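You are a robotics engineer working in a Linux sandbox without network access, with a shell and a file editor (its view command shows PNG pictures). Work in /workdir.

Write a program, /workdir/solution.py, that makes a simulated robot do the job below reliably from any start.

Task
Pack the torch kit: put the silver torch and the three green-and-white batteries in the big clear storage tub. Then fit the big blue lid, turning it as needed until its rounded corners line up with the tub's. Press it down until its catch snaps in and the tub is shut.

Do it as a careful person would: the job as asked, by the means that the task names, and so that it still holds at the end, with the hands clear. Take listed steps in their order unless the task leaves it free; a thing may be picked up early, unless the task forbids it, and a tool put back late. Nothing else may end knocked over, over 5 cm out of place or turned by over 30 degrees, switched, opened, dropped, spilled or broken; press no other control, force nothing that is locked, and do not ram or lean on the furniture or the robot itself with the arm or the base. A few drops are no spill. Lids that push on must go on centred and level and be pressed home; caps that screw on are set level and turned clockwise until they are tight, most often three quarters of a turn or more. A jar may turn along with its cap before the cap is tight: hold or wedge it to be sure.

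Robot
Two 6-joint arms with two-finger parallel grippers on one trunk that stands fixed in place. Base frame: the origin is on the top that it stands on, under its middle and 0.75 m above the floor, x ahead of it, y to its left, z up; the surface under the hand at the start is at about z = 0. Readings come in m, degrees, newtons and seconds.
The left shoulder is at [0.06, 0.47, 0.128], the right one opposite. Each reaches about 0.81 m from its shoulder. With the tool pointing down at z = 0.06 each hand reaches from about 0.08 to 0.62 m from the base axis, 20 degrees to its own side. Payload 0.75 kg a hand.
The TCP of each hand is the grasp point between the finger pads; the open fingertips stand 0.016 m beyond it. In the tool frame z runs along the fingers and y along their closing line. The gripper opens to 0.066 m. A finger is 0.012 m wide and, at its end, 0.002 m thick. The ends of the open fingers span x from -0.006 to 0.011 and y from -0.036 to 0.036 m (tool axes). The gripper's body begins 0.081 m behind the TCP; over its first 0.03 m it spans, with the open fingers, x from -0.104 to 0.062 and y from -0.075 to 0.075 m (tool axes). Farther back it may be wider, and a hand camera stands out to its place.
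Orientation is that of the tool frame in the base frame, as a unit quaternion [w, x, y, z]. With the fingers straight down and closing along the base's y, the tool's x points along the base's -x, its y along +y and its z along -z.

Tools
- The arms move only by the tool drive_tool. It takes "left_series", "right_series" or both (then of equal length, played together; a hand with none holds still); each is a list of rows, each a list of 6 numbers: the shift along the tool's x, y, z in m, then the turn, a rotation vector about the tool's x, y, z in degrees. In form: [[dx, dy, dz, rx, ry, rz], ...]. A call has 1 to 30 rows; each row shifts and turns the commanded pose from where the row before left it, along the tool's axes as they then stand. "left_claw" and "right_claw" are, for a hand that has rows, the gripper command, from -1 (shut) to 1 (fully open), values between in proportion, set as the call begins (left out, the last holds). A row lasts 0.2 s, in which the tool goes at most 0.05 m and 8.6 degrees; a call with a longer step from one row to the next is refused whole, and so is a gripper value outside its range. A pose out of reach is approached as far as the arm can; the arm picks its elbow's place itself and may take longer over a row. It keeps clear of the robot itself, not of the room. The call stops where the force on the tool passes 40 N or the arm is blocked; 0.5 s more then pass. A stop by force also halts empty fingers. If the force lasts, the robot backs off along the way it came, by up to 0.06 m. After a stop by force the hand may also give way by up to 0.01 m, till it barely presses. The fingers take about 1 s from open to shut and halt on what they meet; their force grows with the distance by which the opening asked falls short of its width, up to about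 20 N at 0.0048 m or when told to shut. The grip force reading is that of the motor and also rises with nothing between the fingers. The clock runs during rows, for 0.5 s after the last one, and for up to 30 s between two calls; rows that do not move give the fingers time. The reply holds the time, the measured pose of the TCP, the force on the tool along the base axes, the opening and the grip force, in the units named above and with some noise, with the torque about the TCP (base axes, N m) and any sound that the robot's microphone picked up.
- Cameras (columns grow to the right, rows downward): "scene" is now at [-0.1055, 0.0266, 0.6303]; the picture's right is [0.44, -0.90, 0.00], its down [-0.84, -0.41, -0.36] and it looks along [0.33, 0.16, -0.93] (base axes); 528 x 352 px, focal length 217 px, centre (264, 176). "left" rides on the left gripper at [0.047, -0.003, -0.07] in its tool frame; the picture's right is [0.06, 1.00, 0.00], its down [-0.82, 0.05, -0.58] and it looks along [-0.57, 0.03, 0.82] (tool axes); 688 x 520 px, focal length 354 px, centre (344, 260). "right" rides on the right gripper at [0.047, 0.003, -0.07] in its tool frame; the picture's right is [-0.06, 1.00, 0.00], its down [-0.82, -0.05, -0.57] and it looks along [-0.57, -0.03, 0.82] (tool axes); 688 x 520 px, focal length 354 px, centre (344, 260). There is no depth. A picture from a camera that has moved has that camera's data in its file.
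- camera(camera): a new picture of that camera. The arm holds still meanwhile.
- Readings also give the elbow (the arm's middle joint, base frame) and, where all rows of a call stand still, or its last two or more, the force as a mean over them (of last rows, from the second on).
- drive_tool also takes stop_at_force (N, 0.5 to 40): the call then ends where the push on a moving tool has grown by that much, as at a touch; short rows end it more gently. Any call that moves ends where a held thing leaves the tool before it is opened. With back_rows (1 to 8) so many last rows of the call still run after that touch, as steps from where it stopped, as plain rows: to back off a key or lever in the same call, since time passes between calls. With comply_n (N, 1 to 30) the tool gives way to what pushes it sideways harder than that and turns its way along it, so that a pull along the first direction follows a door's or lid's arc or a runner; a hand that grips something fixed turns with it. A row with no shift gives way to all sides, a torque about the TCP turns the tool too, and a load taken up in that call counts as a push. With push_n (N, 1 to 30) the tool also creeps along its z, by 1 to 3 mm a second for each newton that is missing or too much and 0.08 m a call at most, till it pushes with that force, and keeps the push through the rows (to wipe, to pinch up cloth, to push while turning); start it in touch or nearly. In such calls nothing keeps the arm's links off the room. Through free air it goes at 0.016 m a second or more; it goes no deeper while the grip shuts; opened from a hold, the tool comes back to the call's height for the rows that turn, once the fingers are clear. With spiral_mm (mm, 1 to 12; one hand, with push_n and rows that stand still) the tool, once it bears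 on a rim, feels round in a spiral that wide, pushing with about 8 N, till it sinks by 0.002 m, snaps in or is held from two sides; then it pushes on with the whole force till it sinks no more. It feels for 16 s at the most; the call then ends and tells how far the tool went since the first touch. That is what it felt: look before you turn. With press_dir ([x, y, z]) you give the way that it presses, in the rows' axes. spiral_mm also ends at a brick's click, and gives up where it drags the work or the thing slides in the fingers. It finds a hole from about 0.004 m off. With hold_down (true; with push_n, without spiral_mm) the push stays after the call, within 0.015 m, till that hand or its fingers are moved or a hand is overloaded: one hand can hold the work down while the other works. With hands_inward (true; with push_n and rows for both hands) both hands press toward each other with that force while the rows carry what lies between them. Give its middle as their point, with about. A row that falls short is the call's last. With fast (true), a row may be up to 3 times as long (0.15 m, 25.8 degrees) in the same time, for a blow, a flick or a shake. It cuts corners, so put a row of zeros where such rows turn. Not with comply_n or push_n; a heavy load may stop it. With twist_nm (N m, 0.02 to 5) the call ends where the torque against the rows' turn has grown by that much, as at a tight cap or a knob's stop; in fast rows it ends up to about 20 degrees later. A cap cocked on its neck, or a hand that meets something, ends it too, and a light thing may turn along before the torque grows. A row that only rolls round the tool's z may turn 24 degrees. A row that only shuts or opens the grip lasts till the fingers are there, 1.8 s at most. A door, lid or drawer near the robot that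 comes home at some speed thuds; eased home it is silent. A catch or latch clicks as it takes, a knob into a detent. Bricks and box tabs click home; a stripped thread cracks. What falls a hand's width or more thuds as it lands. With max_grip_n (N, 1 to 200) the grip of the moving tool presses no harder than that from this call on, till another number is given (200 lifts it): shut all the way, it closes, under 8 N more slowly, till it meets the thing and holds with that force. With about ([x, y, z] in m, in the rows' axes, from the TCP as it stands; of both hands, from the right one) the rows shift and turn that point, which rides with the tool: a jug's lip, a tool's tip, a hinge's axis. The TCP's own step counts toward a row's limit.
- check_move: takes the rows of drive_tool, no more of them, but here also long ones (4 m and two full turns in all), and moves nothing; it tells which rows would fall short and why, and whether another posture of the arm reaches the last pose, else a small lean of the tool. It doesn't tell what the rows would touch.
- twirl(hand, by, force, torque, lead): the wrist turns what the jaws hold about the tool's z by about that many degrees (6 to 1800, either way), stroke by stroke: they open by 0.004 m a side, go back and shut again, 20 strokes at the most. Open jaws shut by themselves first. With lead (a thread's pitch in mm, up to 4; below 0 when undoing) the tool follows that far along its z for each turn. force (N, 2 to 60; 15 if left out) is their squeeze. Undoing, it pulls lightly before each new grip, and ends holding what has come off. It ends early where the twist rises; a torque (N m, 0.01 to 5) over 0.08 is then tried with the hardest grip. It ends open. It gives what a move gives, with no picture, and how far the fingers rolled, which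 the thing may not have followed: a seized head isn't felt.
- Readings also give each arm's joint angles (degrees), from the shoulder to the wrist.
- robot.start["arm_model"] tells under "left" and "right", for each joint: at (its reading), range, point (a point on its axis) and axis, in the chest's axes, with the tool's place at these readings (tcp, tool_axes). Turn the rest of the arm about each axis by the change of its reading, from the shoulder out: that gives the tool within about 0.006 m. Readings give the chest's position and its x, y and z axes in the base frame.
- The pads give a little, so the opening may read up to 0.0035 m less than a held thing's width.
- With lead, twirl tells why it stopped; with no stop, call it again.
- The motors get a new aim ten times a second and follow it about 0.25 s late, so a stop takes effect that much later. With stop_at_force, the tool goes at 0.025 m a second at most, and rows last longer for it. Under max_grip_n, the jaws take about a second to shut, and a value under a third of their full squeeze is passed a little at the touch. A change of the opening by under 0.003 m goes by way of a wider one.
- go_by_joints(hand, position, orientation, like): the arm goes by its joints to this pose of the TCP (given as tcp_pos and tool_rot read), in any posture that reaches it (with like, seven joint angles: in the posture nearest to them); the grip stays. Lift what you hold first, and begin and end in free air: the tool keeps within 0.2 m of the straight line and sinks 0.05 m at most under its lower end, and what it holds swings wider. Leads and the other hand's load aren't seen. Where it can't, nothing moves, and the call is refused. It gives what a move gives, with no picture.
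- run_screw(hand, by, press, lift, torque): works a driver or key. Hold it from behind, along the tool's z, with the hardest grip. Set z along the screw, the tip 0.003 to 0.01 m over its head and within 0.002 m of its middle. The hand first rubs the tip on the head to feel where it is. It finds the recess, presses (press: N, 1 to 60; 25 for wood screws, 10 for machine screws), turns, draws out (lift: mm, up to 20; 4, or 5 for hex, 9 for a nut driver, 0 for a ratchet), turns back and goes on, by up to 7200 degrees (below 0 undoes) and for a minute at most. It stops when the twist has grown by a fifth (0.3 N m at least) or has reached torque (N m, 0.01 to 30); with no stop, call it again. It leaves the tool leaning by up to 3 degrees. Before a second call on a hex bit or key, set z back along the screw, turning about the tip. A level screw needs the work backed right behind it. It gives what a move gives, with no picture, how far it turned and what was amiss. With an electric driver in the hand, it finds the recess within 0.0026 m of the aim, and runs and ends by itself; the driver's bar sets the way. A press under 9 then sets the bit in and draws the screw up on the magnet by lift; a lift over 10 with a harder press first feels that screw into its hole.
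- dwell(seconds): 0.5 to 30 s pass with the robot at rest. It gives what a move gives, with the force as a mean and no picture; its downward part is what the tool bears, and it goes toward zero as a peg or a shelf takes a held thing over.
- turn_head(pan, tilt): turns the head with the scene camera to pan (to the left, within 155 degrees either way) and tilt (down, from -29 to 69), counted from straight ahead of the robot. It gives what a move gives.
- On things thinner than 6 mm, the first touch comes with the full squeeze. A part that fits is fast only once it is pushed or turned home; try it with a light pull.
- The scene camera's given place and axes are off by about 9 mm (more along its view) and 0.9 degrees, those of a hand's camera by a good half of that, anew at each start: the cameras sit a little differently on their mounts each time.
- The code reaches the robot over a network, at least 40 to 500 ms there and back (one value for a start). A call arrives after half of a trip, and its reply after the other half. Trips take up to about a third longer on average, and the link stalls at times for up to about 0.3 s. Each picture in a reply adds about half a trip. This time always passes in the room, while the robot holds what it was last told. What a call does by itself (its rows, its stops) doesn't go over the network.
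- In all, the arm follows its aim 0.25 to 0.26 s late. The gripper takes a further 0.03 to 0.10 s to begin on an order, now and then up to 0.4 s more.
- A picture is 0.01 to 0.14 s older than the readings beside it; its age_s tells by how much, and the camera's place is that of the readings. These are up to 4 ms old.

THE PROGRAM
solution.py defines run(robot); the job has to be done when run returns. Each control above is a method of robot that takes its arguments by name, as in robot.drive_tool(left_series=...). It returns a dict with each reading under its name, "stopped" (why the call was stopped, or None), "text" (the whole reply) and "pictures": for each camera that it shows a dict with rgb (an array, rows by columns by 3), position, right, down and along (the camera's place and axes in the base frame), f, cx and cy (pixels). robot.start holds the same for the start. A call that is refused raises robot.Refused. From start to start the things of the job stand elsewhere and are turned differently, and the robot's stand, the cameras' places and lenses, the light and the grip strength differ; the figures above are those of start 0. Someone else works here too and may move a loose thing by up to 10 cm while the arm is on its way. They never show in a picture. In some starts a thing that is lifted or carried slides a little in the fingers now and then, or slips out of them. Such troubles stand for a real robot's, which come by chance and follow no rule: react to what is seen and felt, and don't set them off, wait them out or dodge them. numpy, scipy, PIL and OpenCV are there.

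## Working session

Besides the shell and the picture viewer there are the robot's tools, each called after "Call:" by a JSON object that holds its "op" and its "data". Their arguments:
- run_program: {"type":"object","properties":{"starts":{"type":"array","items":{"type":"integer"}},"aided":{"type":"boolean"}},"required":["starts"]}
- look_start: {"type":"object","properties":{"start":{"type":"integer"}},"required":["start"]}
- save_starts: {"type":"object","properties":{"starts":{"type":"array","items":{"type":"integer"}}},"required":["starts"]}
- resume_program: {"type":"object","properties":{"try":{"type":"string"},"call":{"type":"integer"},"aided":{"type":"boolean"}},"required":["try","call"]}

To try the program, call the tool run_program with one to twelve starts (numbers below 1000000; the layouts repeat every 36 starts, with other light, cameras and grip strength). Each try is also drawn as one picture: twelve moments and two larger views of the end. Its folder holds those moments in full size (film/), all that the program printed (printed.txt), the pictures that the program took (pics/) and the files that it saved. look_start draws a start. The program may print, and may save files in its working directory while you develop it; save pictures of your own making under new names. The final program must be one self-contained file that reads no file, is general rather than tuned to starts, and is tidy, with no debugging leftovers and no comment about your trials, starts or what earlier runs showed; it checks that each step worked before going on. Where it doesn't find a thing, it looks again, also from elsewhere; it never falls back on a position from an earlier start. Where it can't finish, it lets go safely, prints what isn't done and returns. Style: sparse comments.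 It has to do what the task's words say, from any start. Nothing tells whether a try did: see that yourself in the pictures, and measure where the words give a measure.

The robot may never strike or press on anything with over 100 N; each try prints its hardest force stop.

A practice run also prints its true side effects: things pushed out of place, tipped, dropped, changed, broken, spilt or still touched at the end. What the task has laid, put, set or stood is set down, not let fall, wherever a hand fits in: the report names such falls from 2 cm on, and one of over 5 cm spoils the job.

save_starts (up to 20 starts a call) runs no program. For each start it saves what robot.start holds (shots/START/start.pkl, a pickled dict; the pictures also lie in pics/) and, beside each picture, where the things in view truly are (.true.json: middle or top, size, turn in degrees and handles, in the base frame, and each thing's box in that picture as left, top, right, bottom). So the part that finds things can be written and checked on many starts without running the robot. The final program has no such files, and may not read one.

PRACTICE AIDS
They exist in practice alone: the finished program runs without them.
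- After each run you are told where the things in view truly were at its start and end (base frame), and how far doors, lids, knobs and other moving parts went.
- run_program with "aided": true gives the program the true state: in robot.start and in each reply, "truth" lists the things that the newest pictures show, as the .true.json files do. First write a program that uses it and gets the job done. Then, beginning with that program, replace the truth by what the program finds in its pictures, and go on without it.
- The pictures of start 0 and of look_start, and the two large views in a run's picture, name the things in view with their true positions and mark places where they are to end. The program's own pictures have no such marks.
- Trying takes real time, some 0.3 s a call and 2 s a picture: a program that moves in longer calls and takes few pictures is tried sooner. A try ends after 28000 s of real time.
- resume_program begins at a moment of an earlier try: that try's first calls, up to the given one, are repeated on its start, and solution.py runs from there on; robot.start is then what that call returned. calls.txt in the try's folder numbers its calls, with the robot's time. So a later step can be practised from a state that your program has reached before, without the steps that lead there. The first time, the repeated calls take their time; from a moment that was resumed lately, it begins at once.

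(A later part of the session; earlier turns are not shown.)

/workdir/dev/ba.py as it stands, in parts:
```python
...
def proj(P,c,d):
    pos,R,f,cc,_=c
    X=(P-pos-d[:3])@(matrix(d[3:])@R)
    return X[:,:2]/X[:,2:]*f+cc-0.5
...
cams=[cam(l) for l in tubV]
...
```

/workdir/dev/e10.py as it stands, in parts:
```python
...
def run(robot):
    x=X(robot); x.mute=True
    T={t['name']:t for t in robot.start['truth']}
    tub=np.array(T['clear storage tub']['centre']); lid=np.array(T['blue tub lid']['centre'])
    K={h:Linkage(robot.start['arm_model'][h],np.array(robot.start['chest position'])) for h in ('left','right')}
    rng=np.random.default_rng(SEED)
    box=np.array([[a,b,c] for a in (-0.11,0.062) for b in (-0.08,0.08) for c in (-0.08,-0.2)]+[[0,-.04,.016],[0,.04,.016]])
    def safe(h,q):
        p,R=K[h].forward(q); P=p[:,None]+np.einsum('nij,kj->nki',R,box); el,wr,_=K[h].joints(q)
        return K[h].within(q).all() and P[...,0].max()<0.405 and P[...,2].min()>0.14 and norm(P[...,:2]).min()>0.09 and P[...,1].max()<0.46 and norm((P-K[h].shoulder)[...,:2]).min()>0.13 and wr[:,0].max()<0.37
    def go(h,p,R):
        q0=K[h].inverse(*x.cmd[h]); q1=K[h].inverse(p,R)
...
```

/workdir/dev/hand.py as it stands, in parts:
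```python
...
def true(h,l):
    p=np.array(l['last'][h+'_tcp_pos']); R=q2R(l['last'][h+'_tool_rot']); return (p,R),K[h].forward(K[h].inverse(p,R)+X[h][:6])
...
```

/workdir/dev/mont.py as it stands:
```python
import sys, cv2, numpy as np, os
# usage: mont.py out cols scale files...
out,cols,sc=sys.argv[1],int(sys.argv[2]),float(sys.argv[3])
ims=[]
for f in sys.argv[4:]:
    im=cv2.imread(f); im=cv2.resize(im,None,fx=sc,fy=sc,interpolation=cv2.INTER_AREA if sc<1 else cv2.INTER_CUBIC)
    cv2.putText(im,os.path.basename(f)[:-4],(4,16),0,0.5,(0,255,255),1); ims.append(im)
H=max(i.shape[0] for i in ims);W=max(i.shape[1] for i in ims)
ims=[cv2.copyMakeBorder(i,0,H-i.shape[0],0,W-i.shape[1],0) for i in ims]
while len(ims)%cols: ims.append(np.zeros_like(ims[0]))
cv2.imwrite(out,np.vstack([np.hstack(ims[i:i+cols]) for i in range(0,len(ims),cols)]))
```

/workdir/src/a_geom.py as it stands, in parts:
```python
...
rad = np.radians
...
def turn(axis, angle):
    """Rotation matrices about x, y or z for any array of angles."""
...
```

View /workdir/dev/m.png

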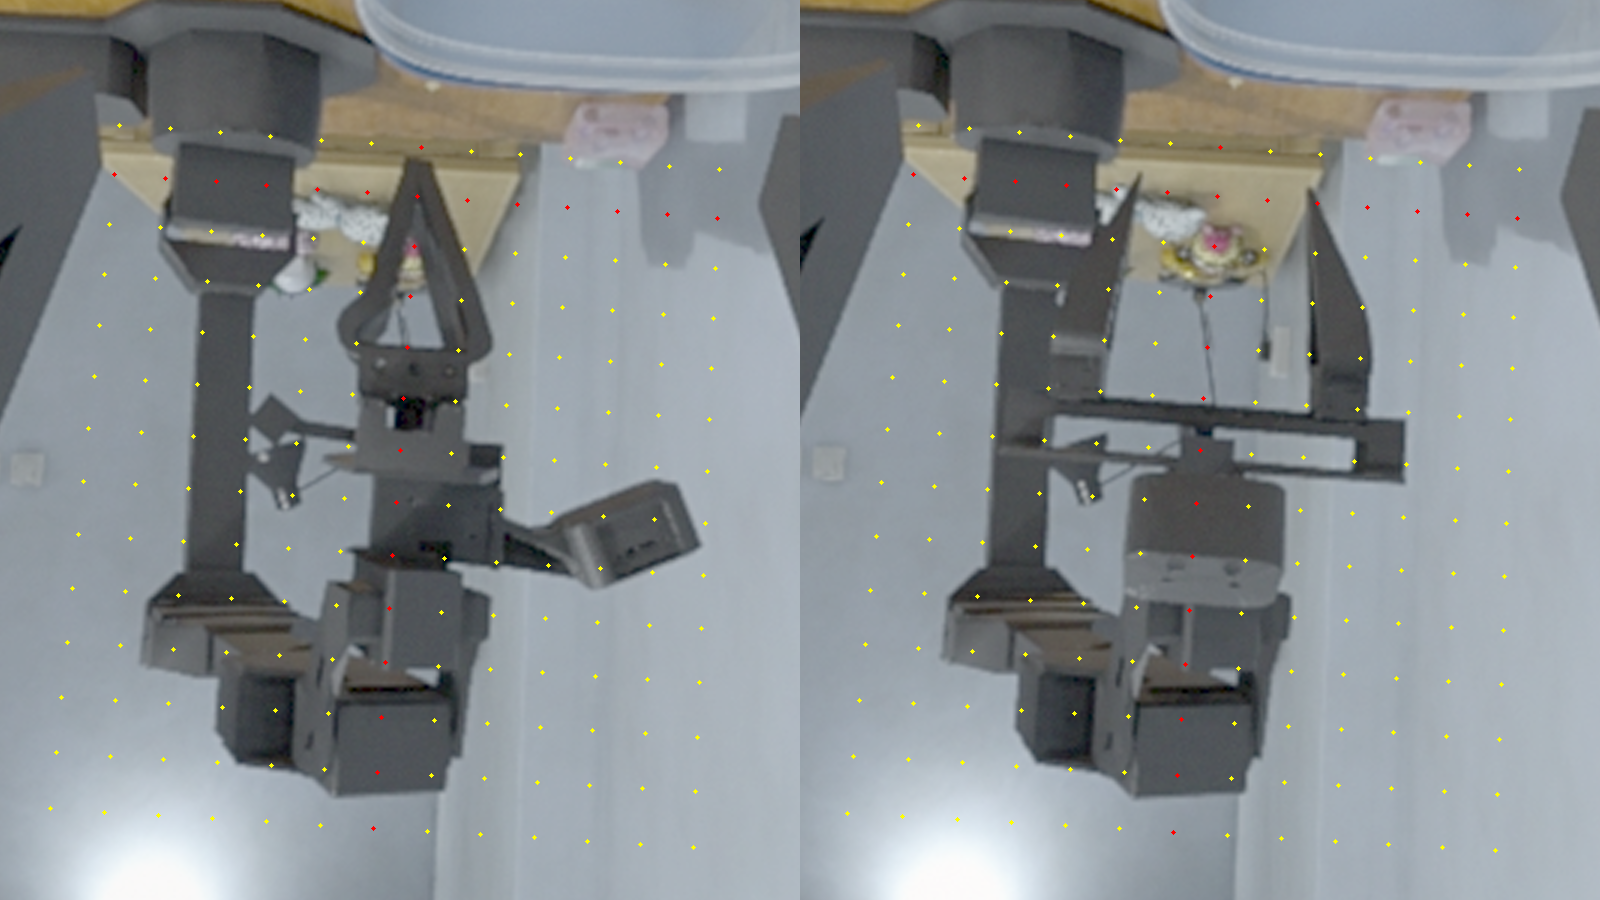

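```bash
cd /workdir && python - <<'E'
import json,numpy as np,glob
for s in list(range(12))+[48]+list(range(13,36)):
    T=[]
    for f in glob.glob(f'shots/{s}/pics/*.true.json'):
        for t in json.load(open(f))['things']:
            if not any(u['name']==t['name'] and u['centre']==t['centre'] for u in T): T.append(t)
    g=lambda n:' '.join('%3d,%4d,%4d|'%(t['centre'][0]*1e3,t['centre'][1]*1e3,t['yaw']) for t in T if n in t['name'])
    print('%2d'%(s%36),'tub',g('storage'),'lid',g('lid'),'tor',g('torch'),'B',g('battery'),'er',g('eraser'),'sp',g('spray')[:8])
E
python dev/mont.py dev/m.png 3 1.15 shots/{0,1,5,8,13,24,35,19,27}/pics/000_scene.png
```

```text
Traceback (most recent call last):
  File "<stdin>", line 8, in <module>
  File "<stdin>", line 7, in <lambda>
  File "<stdin>", line 7, in <genexpr>
KeyError: 'yaw'
```

View /workdir/dev/m.png

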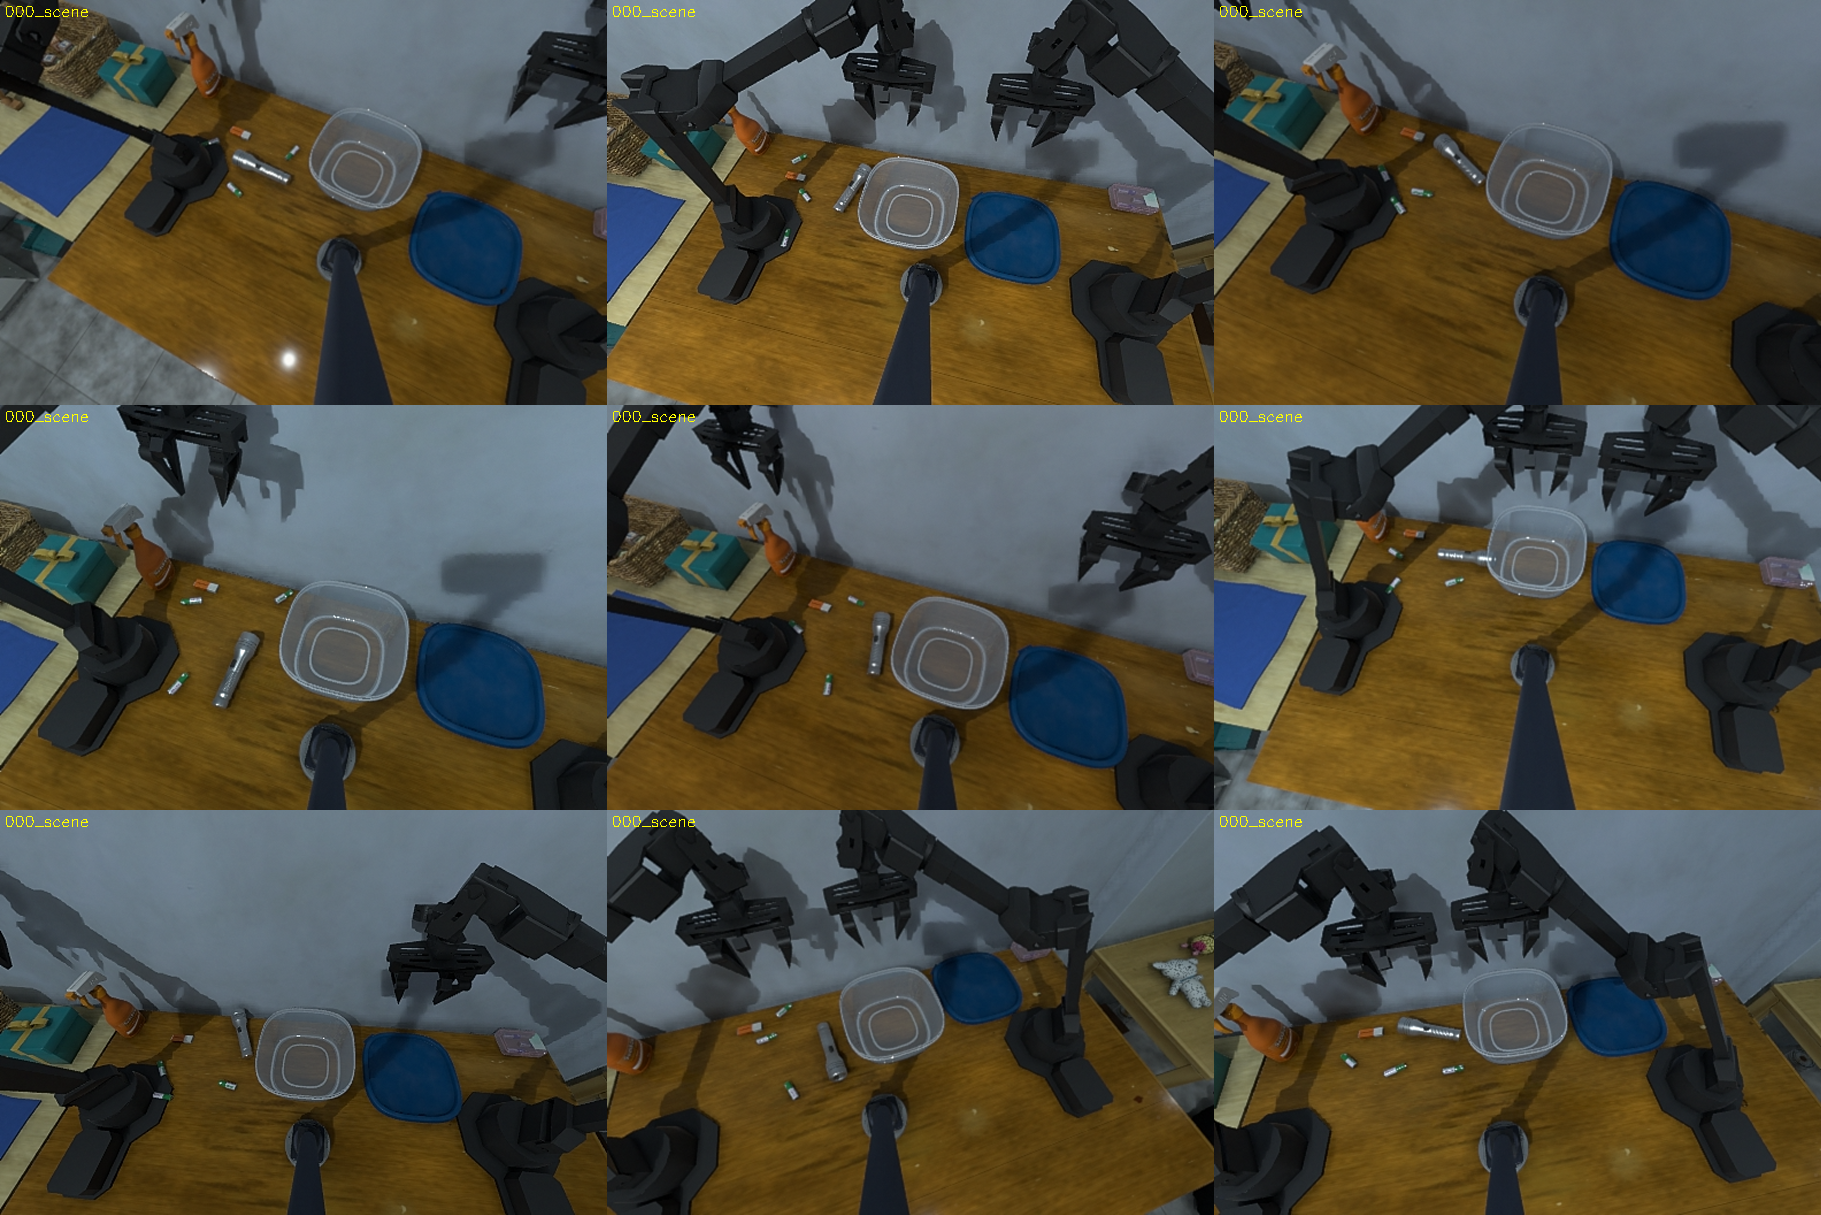

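```bash
cd /workdir && cat > dev/lay.py <<'E'
import json,numpy as np,glob
def things(s):
    T=[]
    for f in glob.glob(f'shots/{s}/pics/*.true.json'):
        for t in json.load(open(f))['things']:
            if 'centre' in t and not any(u['name']==t['name'] and u['centre']==t['centre'] for u in T): T.append(t)
    return T
STARTS=list(range(12))+[48]+list(range(13,36))
if __name__=='__main__':
  for s in STARTS:
    T=things(s)
    g=lambda n:''.join('%3d,%4d,%4d|'%(t['centre'][0]*1e3,t['centre'][1]*1e3,t.get('yaw',999)) for t in T if n in t['name'] and (n!='battery' or t['name']==n) and (n!='lid' or 'tub' in t['name']))
    print('%2d'%(s%36),g('storage'),'L',g('lid'),'T',g('torch'),'B',g('battery'),'E',g('eraser')[:8],'S',g('spray')[:8])
E
python dev/lay.py
```

```text
 0 247,  41, -93| L 173,-270, -90| T 141, 281,  89| B  58, 320,-109|225, 232, 167|156, 462, 139| E 223, 400 S 294, 570
 1 191,  70, -90| L 191,-220, -90| T 231, 256, -16| B  47, 389,   8|309, 468, -41|184, 393,  54| E 241, 450 S 
 2 290,  69, -90| L 290,-221, -90| T 250, 295,-103| B 167, 317,-136|370, 333,-126|196, 455,-127|345,-588, -90|396,-598, -89|369,-635, -93| E 340, 449 S 294, 570
 3 290,-117, -90| L 290,-407, -90| T 239, 113,  95| B 168,  61,-150|295, 214, -78|252, 302,  87| E 340, 263 S 
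 4 184,  20, -90| L 184,-270, -90| T 174, 220, -90| B  74, 186,-155|253, 333, -20| -1, 387, 116| E 234, 400 S 294, 570
 5 240,  62, -90| L  T 250, 284,  63| B  96, 374,  59|145, 337, -82|160, 449,  52|295,-588, -90|319,-635, -93|346,-598, -89| E 290, 442 S 244, 570
 6 290, -80, -90| L 290,-370, -90| T 231, 139,  47| B 108, 202, -67|271, 286, 160|170, 259, -30| E 340, 300 S 325, 570
 7 290, 141, -90| L 290,-149, -90| T 317, 338, 178| B 169, 376,-152|296, 456,-167|172, 544,  29| E  S 294, 620
 8 209,  23, -88| L  T 101, 228,  -2| B  41, 334, -16|318, 194, -35|237, 409, 114|295,-638, -90|319,-685, -93|346,-648, -89| E 290, 396 S 242, 518
 9 207,   8, 176| L 188,-270, -90| T 202, 192, -10| B  51, 336, -51|290, 338,-108|172, 355,-168|345,-588, -90|396,-598, -89|369,-635, -93| E 238, 400 S 294, 570
10 290,-116, -90| L 290,-406, -90| T 246,  54, 171| B 293, 260,-135|216, 132,-160|380, 178,  47| E 340, 264 S 
11 223, 107, 180| L 290,-232, -90| T 190, 288, -15| B 140, 388,  37|341, 261,  -6|264, 434, -53| E 340, 438 S 
12 229,  50,   3| L  T 143, 242, -12| B  69, 345, -12|139, 343, -99|232, 360,   6|295,-638, -90|319,-685, -93|346,-648, -89| E 290, 449 S 238, 512
13 185,  20, -90| L 185,-270, -90| T 173, 197,  13| B  41, 272,  18|153, 427,  67|282, 308,-100| E 235, 400 S 294, 570
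14 290, -57, -90| L 290,-347, -90| T 255, 118,   6| B 122, 157, -40|182, 262, 118|216, 337,  59| E 340, 323 S 294, 620
15 256, -30, -90| L 256,-320, -90| T 305, 153, 170| B 180, 214, -66|350, 277, 110|127, 258,-127| E 306, 350 S 294, 520
16 290, -63, -90| L 290,-353, -90| T 280, 137, -90| B 162, 295, 122|379, 180, -62|281, 347, 114| E 340, 317 S 294, 520
17 208,  30,  81| L 290,-264, -90| T 307, 222,  -7| B 186, 279,  40|366, 315, -91|239, 478,  97|345,-638, -90|396,-648, -89|369,-685, -93| E 340, 406 S 294, 520
18 290,  99, -90| L 290,-191, -90| T 249, 258,   2| B 127, 279,  59|221, 326, 126|160, 411, 169| E 340, 479 S 294, 570
19 229, -83,-178| L 290,-371, -90| T 206,  94,-173| B 296, 255, -82|374, 204, -56|133, 203,  23| E 340, 299 S 
20 244, -58, -99| L 290,-377, -90| T 336, 163,-160| B 133, 161,-117|274, 333,-113|267, 390,-176| E 340, 293 S 294, 570
21 290, -56, -90| L 290,-346, -90| T 323, 157,-130| B 111, 188,   7|243, 360, 100|219, 421, -25|345,-588, -90|396,-598, -89|369,-635, -93| E 340, 324 S 294, 570
22 266, -79, -89| L 290,-345, -90| T 184, 116, 159| B 217, 237,  39|378, 272, 173|240, 385,  -7| E 340, 325 S 294, 570
23 211, -48, -98| L 290,-327, -90| T 250, 205,   2| B 193, 148,   9|371, 278,  -2|276, 310,-152|345,-588, -90|396,-598, -89|369,-635, -93| E 340, 343 S 325, 570
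24 290,  32, -90| L 290,-258, -90| T 280, 232, -90| B 263, 441,-115|201, 248, -60|159, 415, 160| E  S 
25 282,  68, -95| L 290,-203, -90| T 312, 293,  -8| B 186, 500, -20|300, 380, 145|147, 410,  29| E  S 
26 230,  20, -90| L 230,-270, -90| T 220, 220, -90| B 156, 185,  93|346, 382,-120|226, 401,-173|345,-588, -90|396,-598, -89|369,-635, -93| E 280, 400 S 294, 570
27 290, -70, -90| L 290,-360, -90| T 312, 150,  70| B 198,  97, -88|266, 355,  45|221, 239, -72| E 340, 310 S 294, 520
28 290, -45, -90| L 290,-335, -90| T 151, 146, 171| B 274, 370,-141|381, 244,  40|312, 425,  21|345,-588, -90|396,-598, -89|369,-635, -93| E 340, 335 S 294, 570
29 302, -59,  91| L 290,-328, -90| T 314, 108,   1| B 216, 236, 118|343, 215, 156|132, 210, 130| E 340, 342 S 
30 266,  62,  88| L 247,-270, -90| T 149, 225,   2| B 210, 445, 176|329, 297, -66|106, 358,  18|345,-588, -90|396,-598, -89|369,-635, -93| E 297, 400 S 294, 570
31 290, -65, -90| L 290,-355, -90| T 280, 135, -90| B 373, 257,  19|347, 155,-156|375, 320,  82| E 340, 315 S 294, 520
32 290,-101, -90| L 290,-391, -90| T 327,  94,-178| B 379, 169, 152|218, 163,  39|169, 310,-139| E 340, 279 S 
33 290,-139, -90| L 290,-429, -90| T 205,  44,  16| B 123, 229, -84|343, 156, 160|158, 158, 138| E 340, 241 S 
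34 290,-163, -90| L 290,-453, -90| T 280,  37, -90| B 148, 127, -88|350, 121,  97|120, 245,  46| E 340, 217 S 294, 520
35 203,  20, -90| L 203,-270, -90| T 279, 219,  23| B 125, 225,  78|154, 421,  37| 81, 384, -94| E 253, 400 S 244, 570
```

```bash
cd /workdir && cat > dev/rect.py <<'E'
exec(open('dev/ba.py').read().split("if __name__")[0])
shape,D=pickle.load(open('dev/ba.pkl','rb'))
def rect(i,c,yaw,z,hl,hw,res):
    a,b=np.meshgrid(np.arange(-hl,hl,res),np.arange(-hw,hw,res))
    P=np.stack([a,-b,0*a],-1)@turn('z',rad(yaw)).T+[c[0],c[1],z]
    uv=proj(P.reshape(-1,3),cams[i],D[i]).reshape(a.shape+(2,)).astype(np.float32)
    im=cv2.remap(cams[i][4][...,::-1].copy(),uv[...,0],uv[...,1],cv2.INTER_CUBIC)
    im=cv2.convertScaleAbs(im,alpha=1.4)
    for x in np.arange(0,2*hl,0.01):
        for y in np.arange(0,2*hw,0.01): cv2.circle(im,(int(x/res),int(y/res)),1,(0,0,255) if abs(x-hl)<1e-6 or abs(y-hw)<1e-6 else (0,255,255),-1)
    return im
A=[rect(i,(0.231,0.139),47,0.019,0.11,0.04,0.0004) for i in (11,12,15,19,2,0)]
B=[rect(i,c,y,0.007,0.05,0.03,0.0004) for i,c,y in ((15,(0.271,0.286),160),(17,(0.271,0.286),160),(19,(0.271,0.286),160),(18,(0.108,0.202),-67),(18,(0.17,0.259),-30),(12,(0.17,0.259),-30))]
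B=np.hstack(B); A=np.vstack([np.hstack(A[:3]),np.hstack(A[3:])])
cv2.imwrite('dev/m.png',np.vstack([A,cv2.copyMakeBorder(B,0,0,0,A.shape[1]-B.shape[1],0)]))
E
python dev/rect.py; python dev/mont.py dev/m2.png 4 0.65 shots/{0,1,5,8,13,24,35,19,27,7,2,25}/pics/000_left.png
```

```text
(no output)
```

View /workdir/dev/m.png

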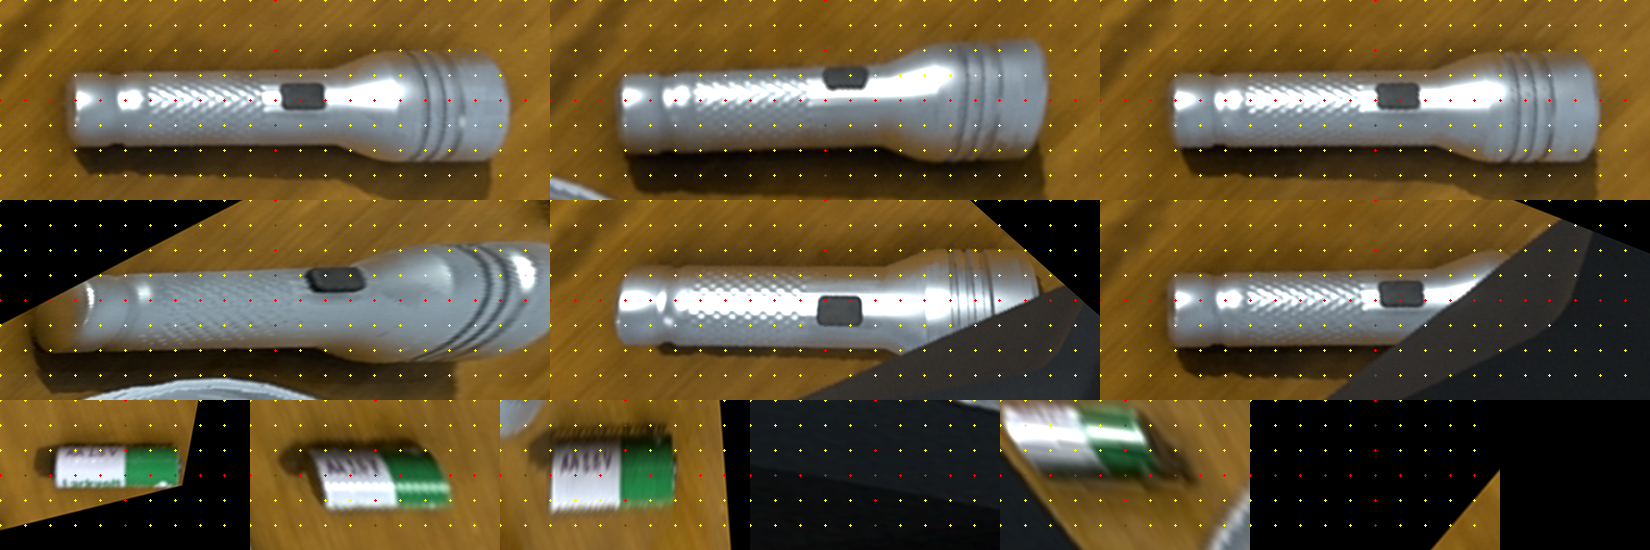

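View /workdir/dev/m2.png

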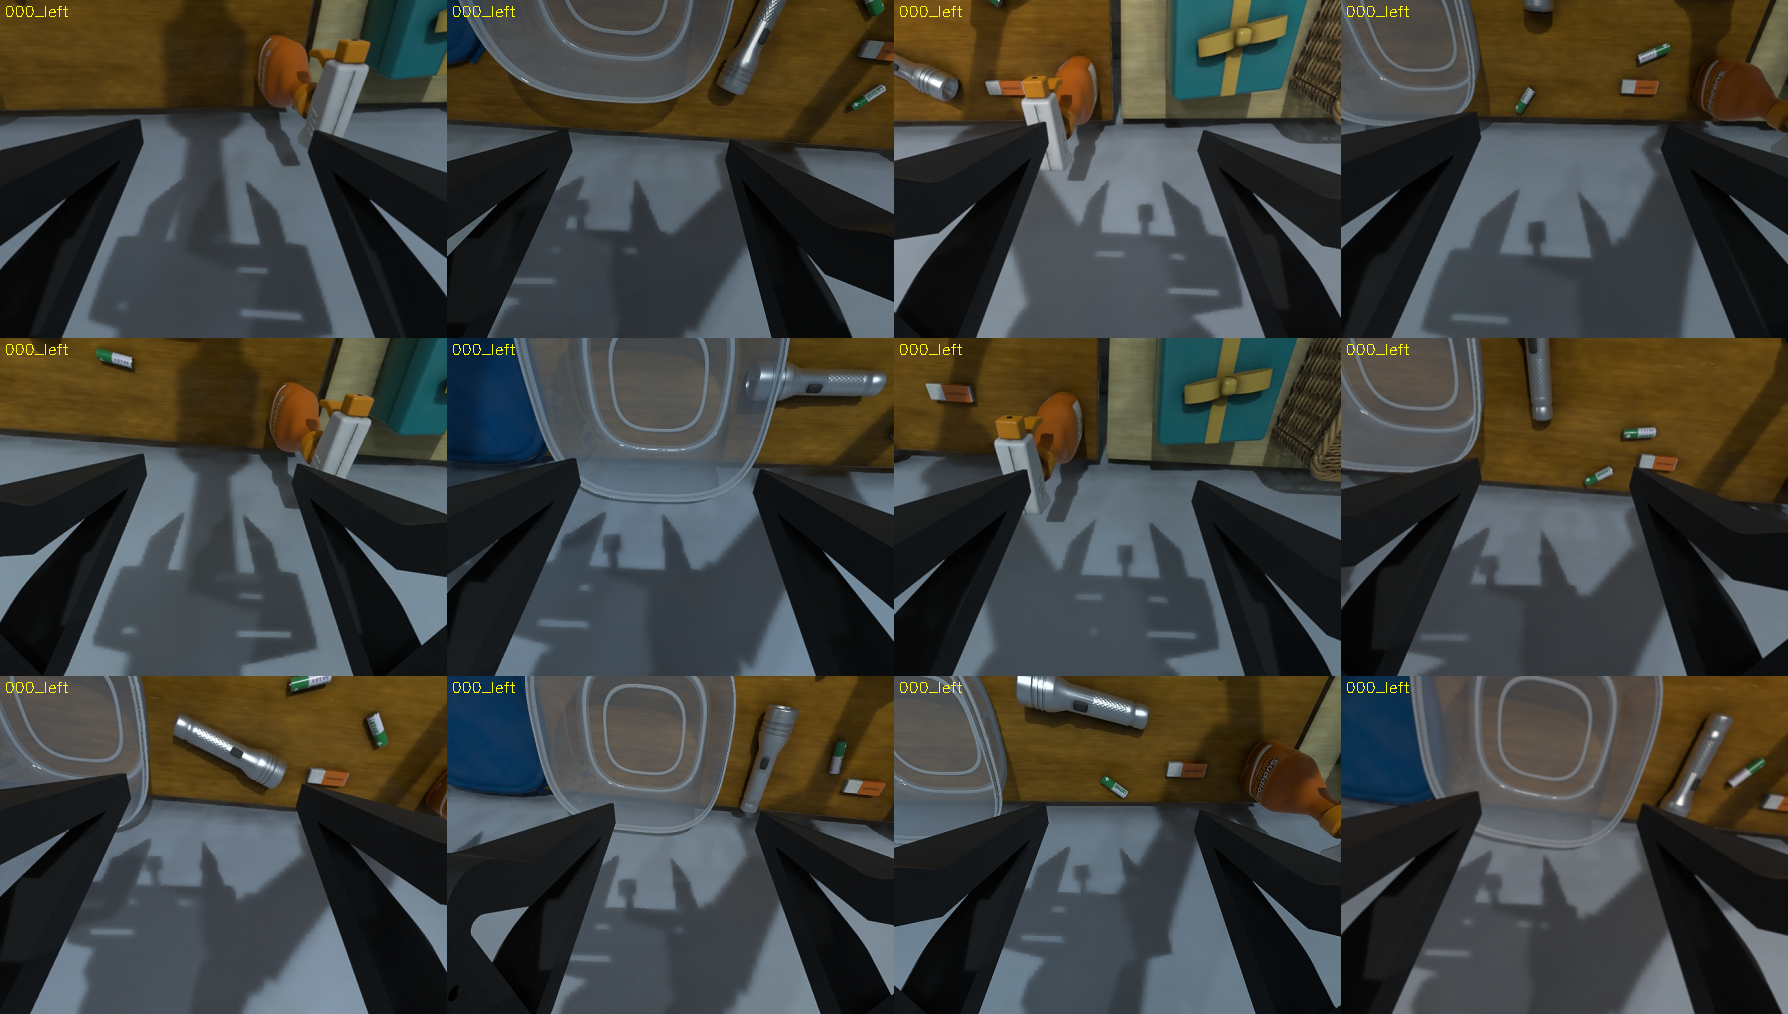

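```bash
cd /workdir && cat > dev/col.py <<'E'
import json,glob,cv2,numpy as np
np.set_printoptions(precision=2,suppress=True,linewidth=200)
st={}
def add(k,v): st.setdefault(k,[]).append(v)
for f in sorted(glob.glob('shots/*/pics/*.true.json')):
    if f.startswith('shots/0/'): pass
    im=cv2.GaussianBlur(cv2.imread(f.replace('.true.json','.png'))[...,::-1].astype(np.float32),(0,0),0.7)
    cam='scene' if 'scene' in f else 'hand'
    R,G,B=im.transpose(2,0,1)
    w=(B<0.5*G)&(R>G)
    if w.sum()>3000: add(('wood',cam),np.median(im[w],0))
    for t in json.load(open(f))['things']:
        x0,y0,x1,y1=t['box']
        if x0<2 or y0<2 or x1>im.shape[1]-3 or y1>im.shape[0]-3: continue
        P=im[y0:y1+1,x0:x1+1].reshape(-1,3); r,g,b=P.T
        def top(s,fr): return np.median(P[np.argsort(-s)[:max(2,int(len(s)*fr))]],0)
        n=t['name']
        if n=='battery' and t['centre'][1]>0: add(('green',cam),top(g-np.maximum(r,b),0.06)); add(('white',cam),top(np.minimum(r,b),0.08))
        if n=='torch': add(('torch',cam),top(b/(r+10),0.2))
        if n=='blue tub lid': add(('lid',cam),top(b/(r+10),0.6))
        if n=='eraser': add(('eraser',cam),top(r/(g+10),0.1))
        if 'spray' in n: add(('spray',cam),top(r/(g+10),0.15))
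        if 'cloth' in n: add(('cloth',cam),top(b/(r+10),0.3))
for k in sorted(st):
    v=np.array(st[k]); pc=lambda a:np.percentile(a,[0,5,50,95,100])
    print(k,len(v),'G',pc(v[:,1]).round(),'R/G',pc(v[:,0]/v[:,1]),'B/G',pc(v[:,2]/v[:,1]))
E
python dev/col.py; python - <<'E'
import pickle,numpy as np
for s in (0,1,5,8,19,34):
    S=pickle.load(open(f'/workdir/shots/{s}/start.pkl','rb'))
    print(s,S['left_tcp_pos'],S['right_tcp_pos'],S['head pan, tilt'],S['pictures']['scene']['position'],S['pictures']['left']['f'])
print(S['arm_model']['left']['tool_axes'],S['arm_model']['left']['tcp'],S['pictures']['left'].keys())
E
```

```text
0 [0.3002, 0.4695, 0.326] [0.3024, -0.1839, 0.2953] [26.0, 68.8] [-0.1055  0.0266  0.6303] 354.4
1 [0.2648, 0.1185, 0.295] [0.2629, -0.1213, 0.295] [11.7, 62.0] [-0.0912  0.0143  0.6379] 354.4
5 [0.228, 0.6419, 0.326] [0.2277, -0.6429, 0.3259] [19.2, 63.6] [-0.0957  0.0224  0.636 ] 354.4
8 [0.2335, 0.2663, 0.3651] [0.2277, -0.6424, 0.3266] [16.9, 57.3] [-0.0867  0.0223  0.644 ] 354.4
19 [0.2663, 0.1149, 0.2951] [0.2802, -0.0749, 0.2938] [-17.7, 60.5] [-0.091  -0.0221  0.6398] 354.4
34 [0.3004, 0.4712, 0.3259] [0.2725, -0.2267, 0.2963] [-13.6, 56.7] [-0.0849 -0.0182  0.6448] 354.4
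[[-1.0, -0.0006, 0.0076], [-0.0005, 1.0, 0.0019], [-0.0076, 0.0019, -1.0]] [0.3004, 0.471, 0.1979] dict_keys(['position', 'right', 'down', 'along', 'f', 'cx', 'cy', 'age_s', 'rgb'])Traceback (most recent call last):
  File "/workdir/dev/col.py", line 13, in <module>
    x0,y0,x1,y1=t['box']
                ~^^^^^^^
KeyError: 'box'
```

```bash
cd /workdir && sed -i "s/        x0,y0,x1,y1=t\['box'\]/        if 'box' not in t: continue\n        x0,y0,x1,y1=t['box']/" dev/col.py && python dev/col.py; python - <<'E'
import pickle,numpy as np,glob
P=[pickle.load(open(f,'rb')) for f in glob.glob('/workdir/shots/*/start.pkl')]
for h in ('left','right'): print(h,sorted({(round(s[h+'_tcp_pos'][0],2),round(s[h+'_tcp_pos'][1],1),round(s[h+'_tcp_pos'][2],2)) for s in P}))
print({s['pictures']['left']['f'] for s in P})
E
```

```text
('eraser', 'hand') 27 G [45. 57. 75. 85. 89.] R/G [1.74 1.76 1.84 1.93 1.94] B/G [0.37 0.37 0.39 0.43 0.47]
('eraser', 'scene') 38 G [39. 50. 65. 78. 82.] R/G [1.76 1.79 1.88 2.01 2.07] B/G [0.27 0.28 0.36 0.41 0.42]
('green', 'hand') 48 G [ 67.  79.  92. 109. 113.] R/G [0.23 0.27 0.31 0.39 0.46] B/G [0.51 0.54 0.56 0.6  0.63]
('green', 'scene') 126 G [ 41.  56.  91. 109. 118.] R/G [0.31 0.39 0.53 0.68 0.88] B/G [0.52 0.57 0.63 0.75 0.84]
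('lid', 'scene') 38 G [37. 39. 45. 51. 53.] R/G [0.16 0.17 0.19 0.21 0.22] B/G [1.64 1.65 1.69 1.74 1.77]
('spray', 'hand') 15 G [42. 46. 62. 79. 80.] R/G [1.61 1.63 1.89 1.96 1.98] B/G [0.07 0.08 0.2  0.31 0.4 ]
('spray', 'scene') 42 G [37. 42. 58. 84. 89.] R/G [1.42 1.45 1.61 1.95 2.  ] B/G [0.25 0.27 0.34 0.45 0.48]
('torch', 'hand') 12 G [ 88.  91.  97. 106. 106.] R/G [0.85 0.85 0.89 0.96 0.98] B/G [1.02 1.04 1.08 1.11 1.12]
('torch', 'scene') 42 G [ 83.  85.  97. 116. 119.] R/G [0.88 0.89 0.92 0.98 1.02] B/G [0.99 1.03 1.05 1.08 1.11]
('white', 'hand') 48 G [114. 138. 161. 186. 202.] R/G [0.85 0.89 0.94 1.   1.03] B/G [0.94 1.02 1.07 1.11 1.13]
('white', 'scene') 126 G [ 86. 111. 155. 187. 206.] R/G [0.85 0.9  0.95 1.01 1.05] B/G [0.91 0.95 1.04 1.08 1.14]
('wood', 'hand') 84 G [49. 52. 63. 73. 80.] R/G [1.26 1.33 1.39 1.46 1.49] B/G [0.25 0.27 0.3  0.33 0.36]
('wood', 'scene') 42 G [56. 61. 68. 79. 82.] R/G [1.34 1.35 1.41 1.48 1.54] B/G [0.25 0.26 0.28 0.3  0.31]
left [(0.23, 0.3, 0.37), (0.23, 0.6, 0.33), (0.24, 0.3, 0.3), (0.25, 0.3, 0.33), (0.26, 0.1, 0.29), (0.26, 0.1, 0.3), (0.26, 0.1, 0.35), (0.26, 0.2, 0.3), (0.26, 0.3, 0.3), (0.27, 0.1, 0.29), (0.27, 0.1, 0.3), (0.27, 0.3, 0.3), (0.28, 0.1, 0.29), (0.28, 0.2, 0.33), (0.28, 0.3, 0.34), (0.29, 0.1, 0.29), (0.29, 0.2, 0.29), (0.29, 0.2, 0.3), (0.3, 0.2, 0.3), (0.3, 0.5, 0.3), (0.3, 0.5, 0.33), (0.31, 0.3, 0.3)]
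right [(0.23, -0.6, 0.33), (0.23, -0.2, 0.3), (0.25, -0.1, 0.3), (0.26, -0.1, 0.29), (0.26, -0.1, 0.3), (0.27, -0.2, 0.3), (0.27, -0.1, 0.29), (0.27, -0.1, 0.32), (0.28, -0.2, 0.3), (0.28, -0.1, 0.29), (0.28, -0.1, 0.32), (0.29, -0.1, 0.29), (0.3, -0.5, 0.33), (0.3, -0.2, 0.3)]
{354.4}
```

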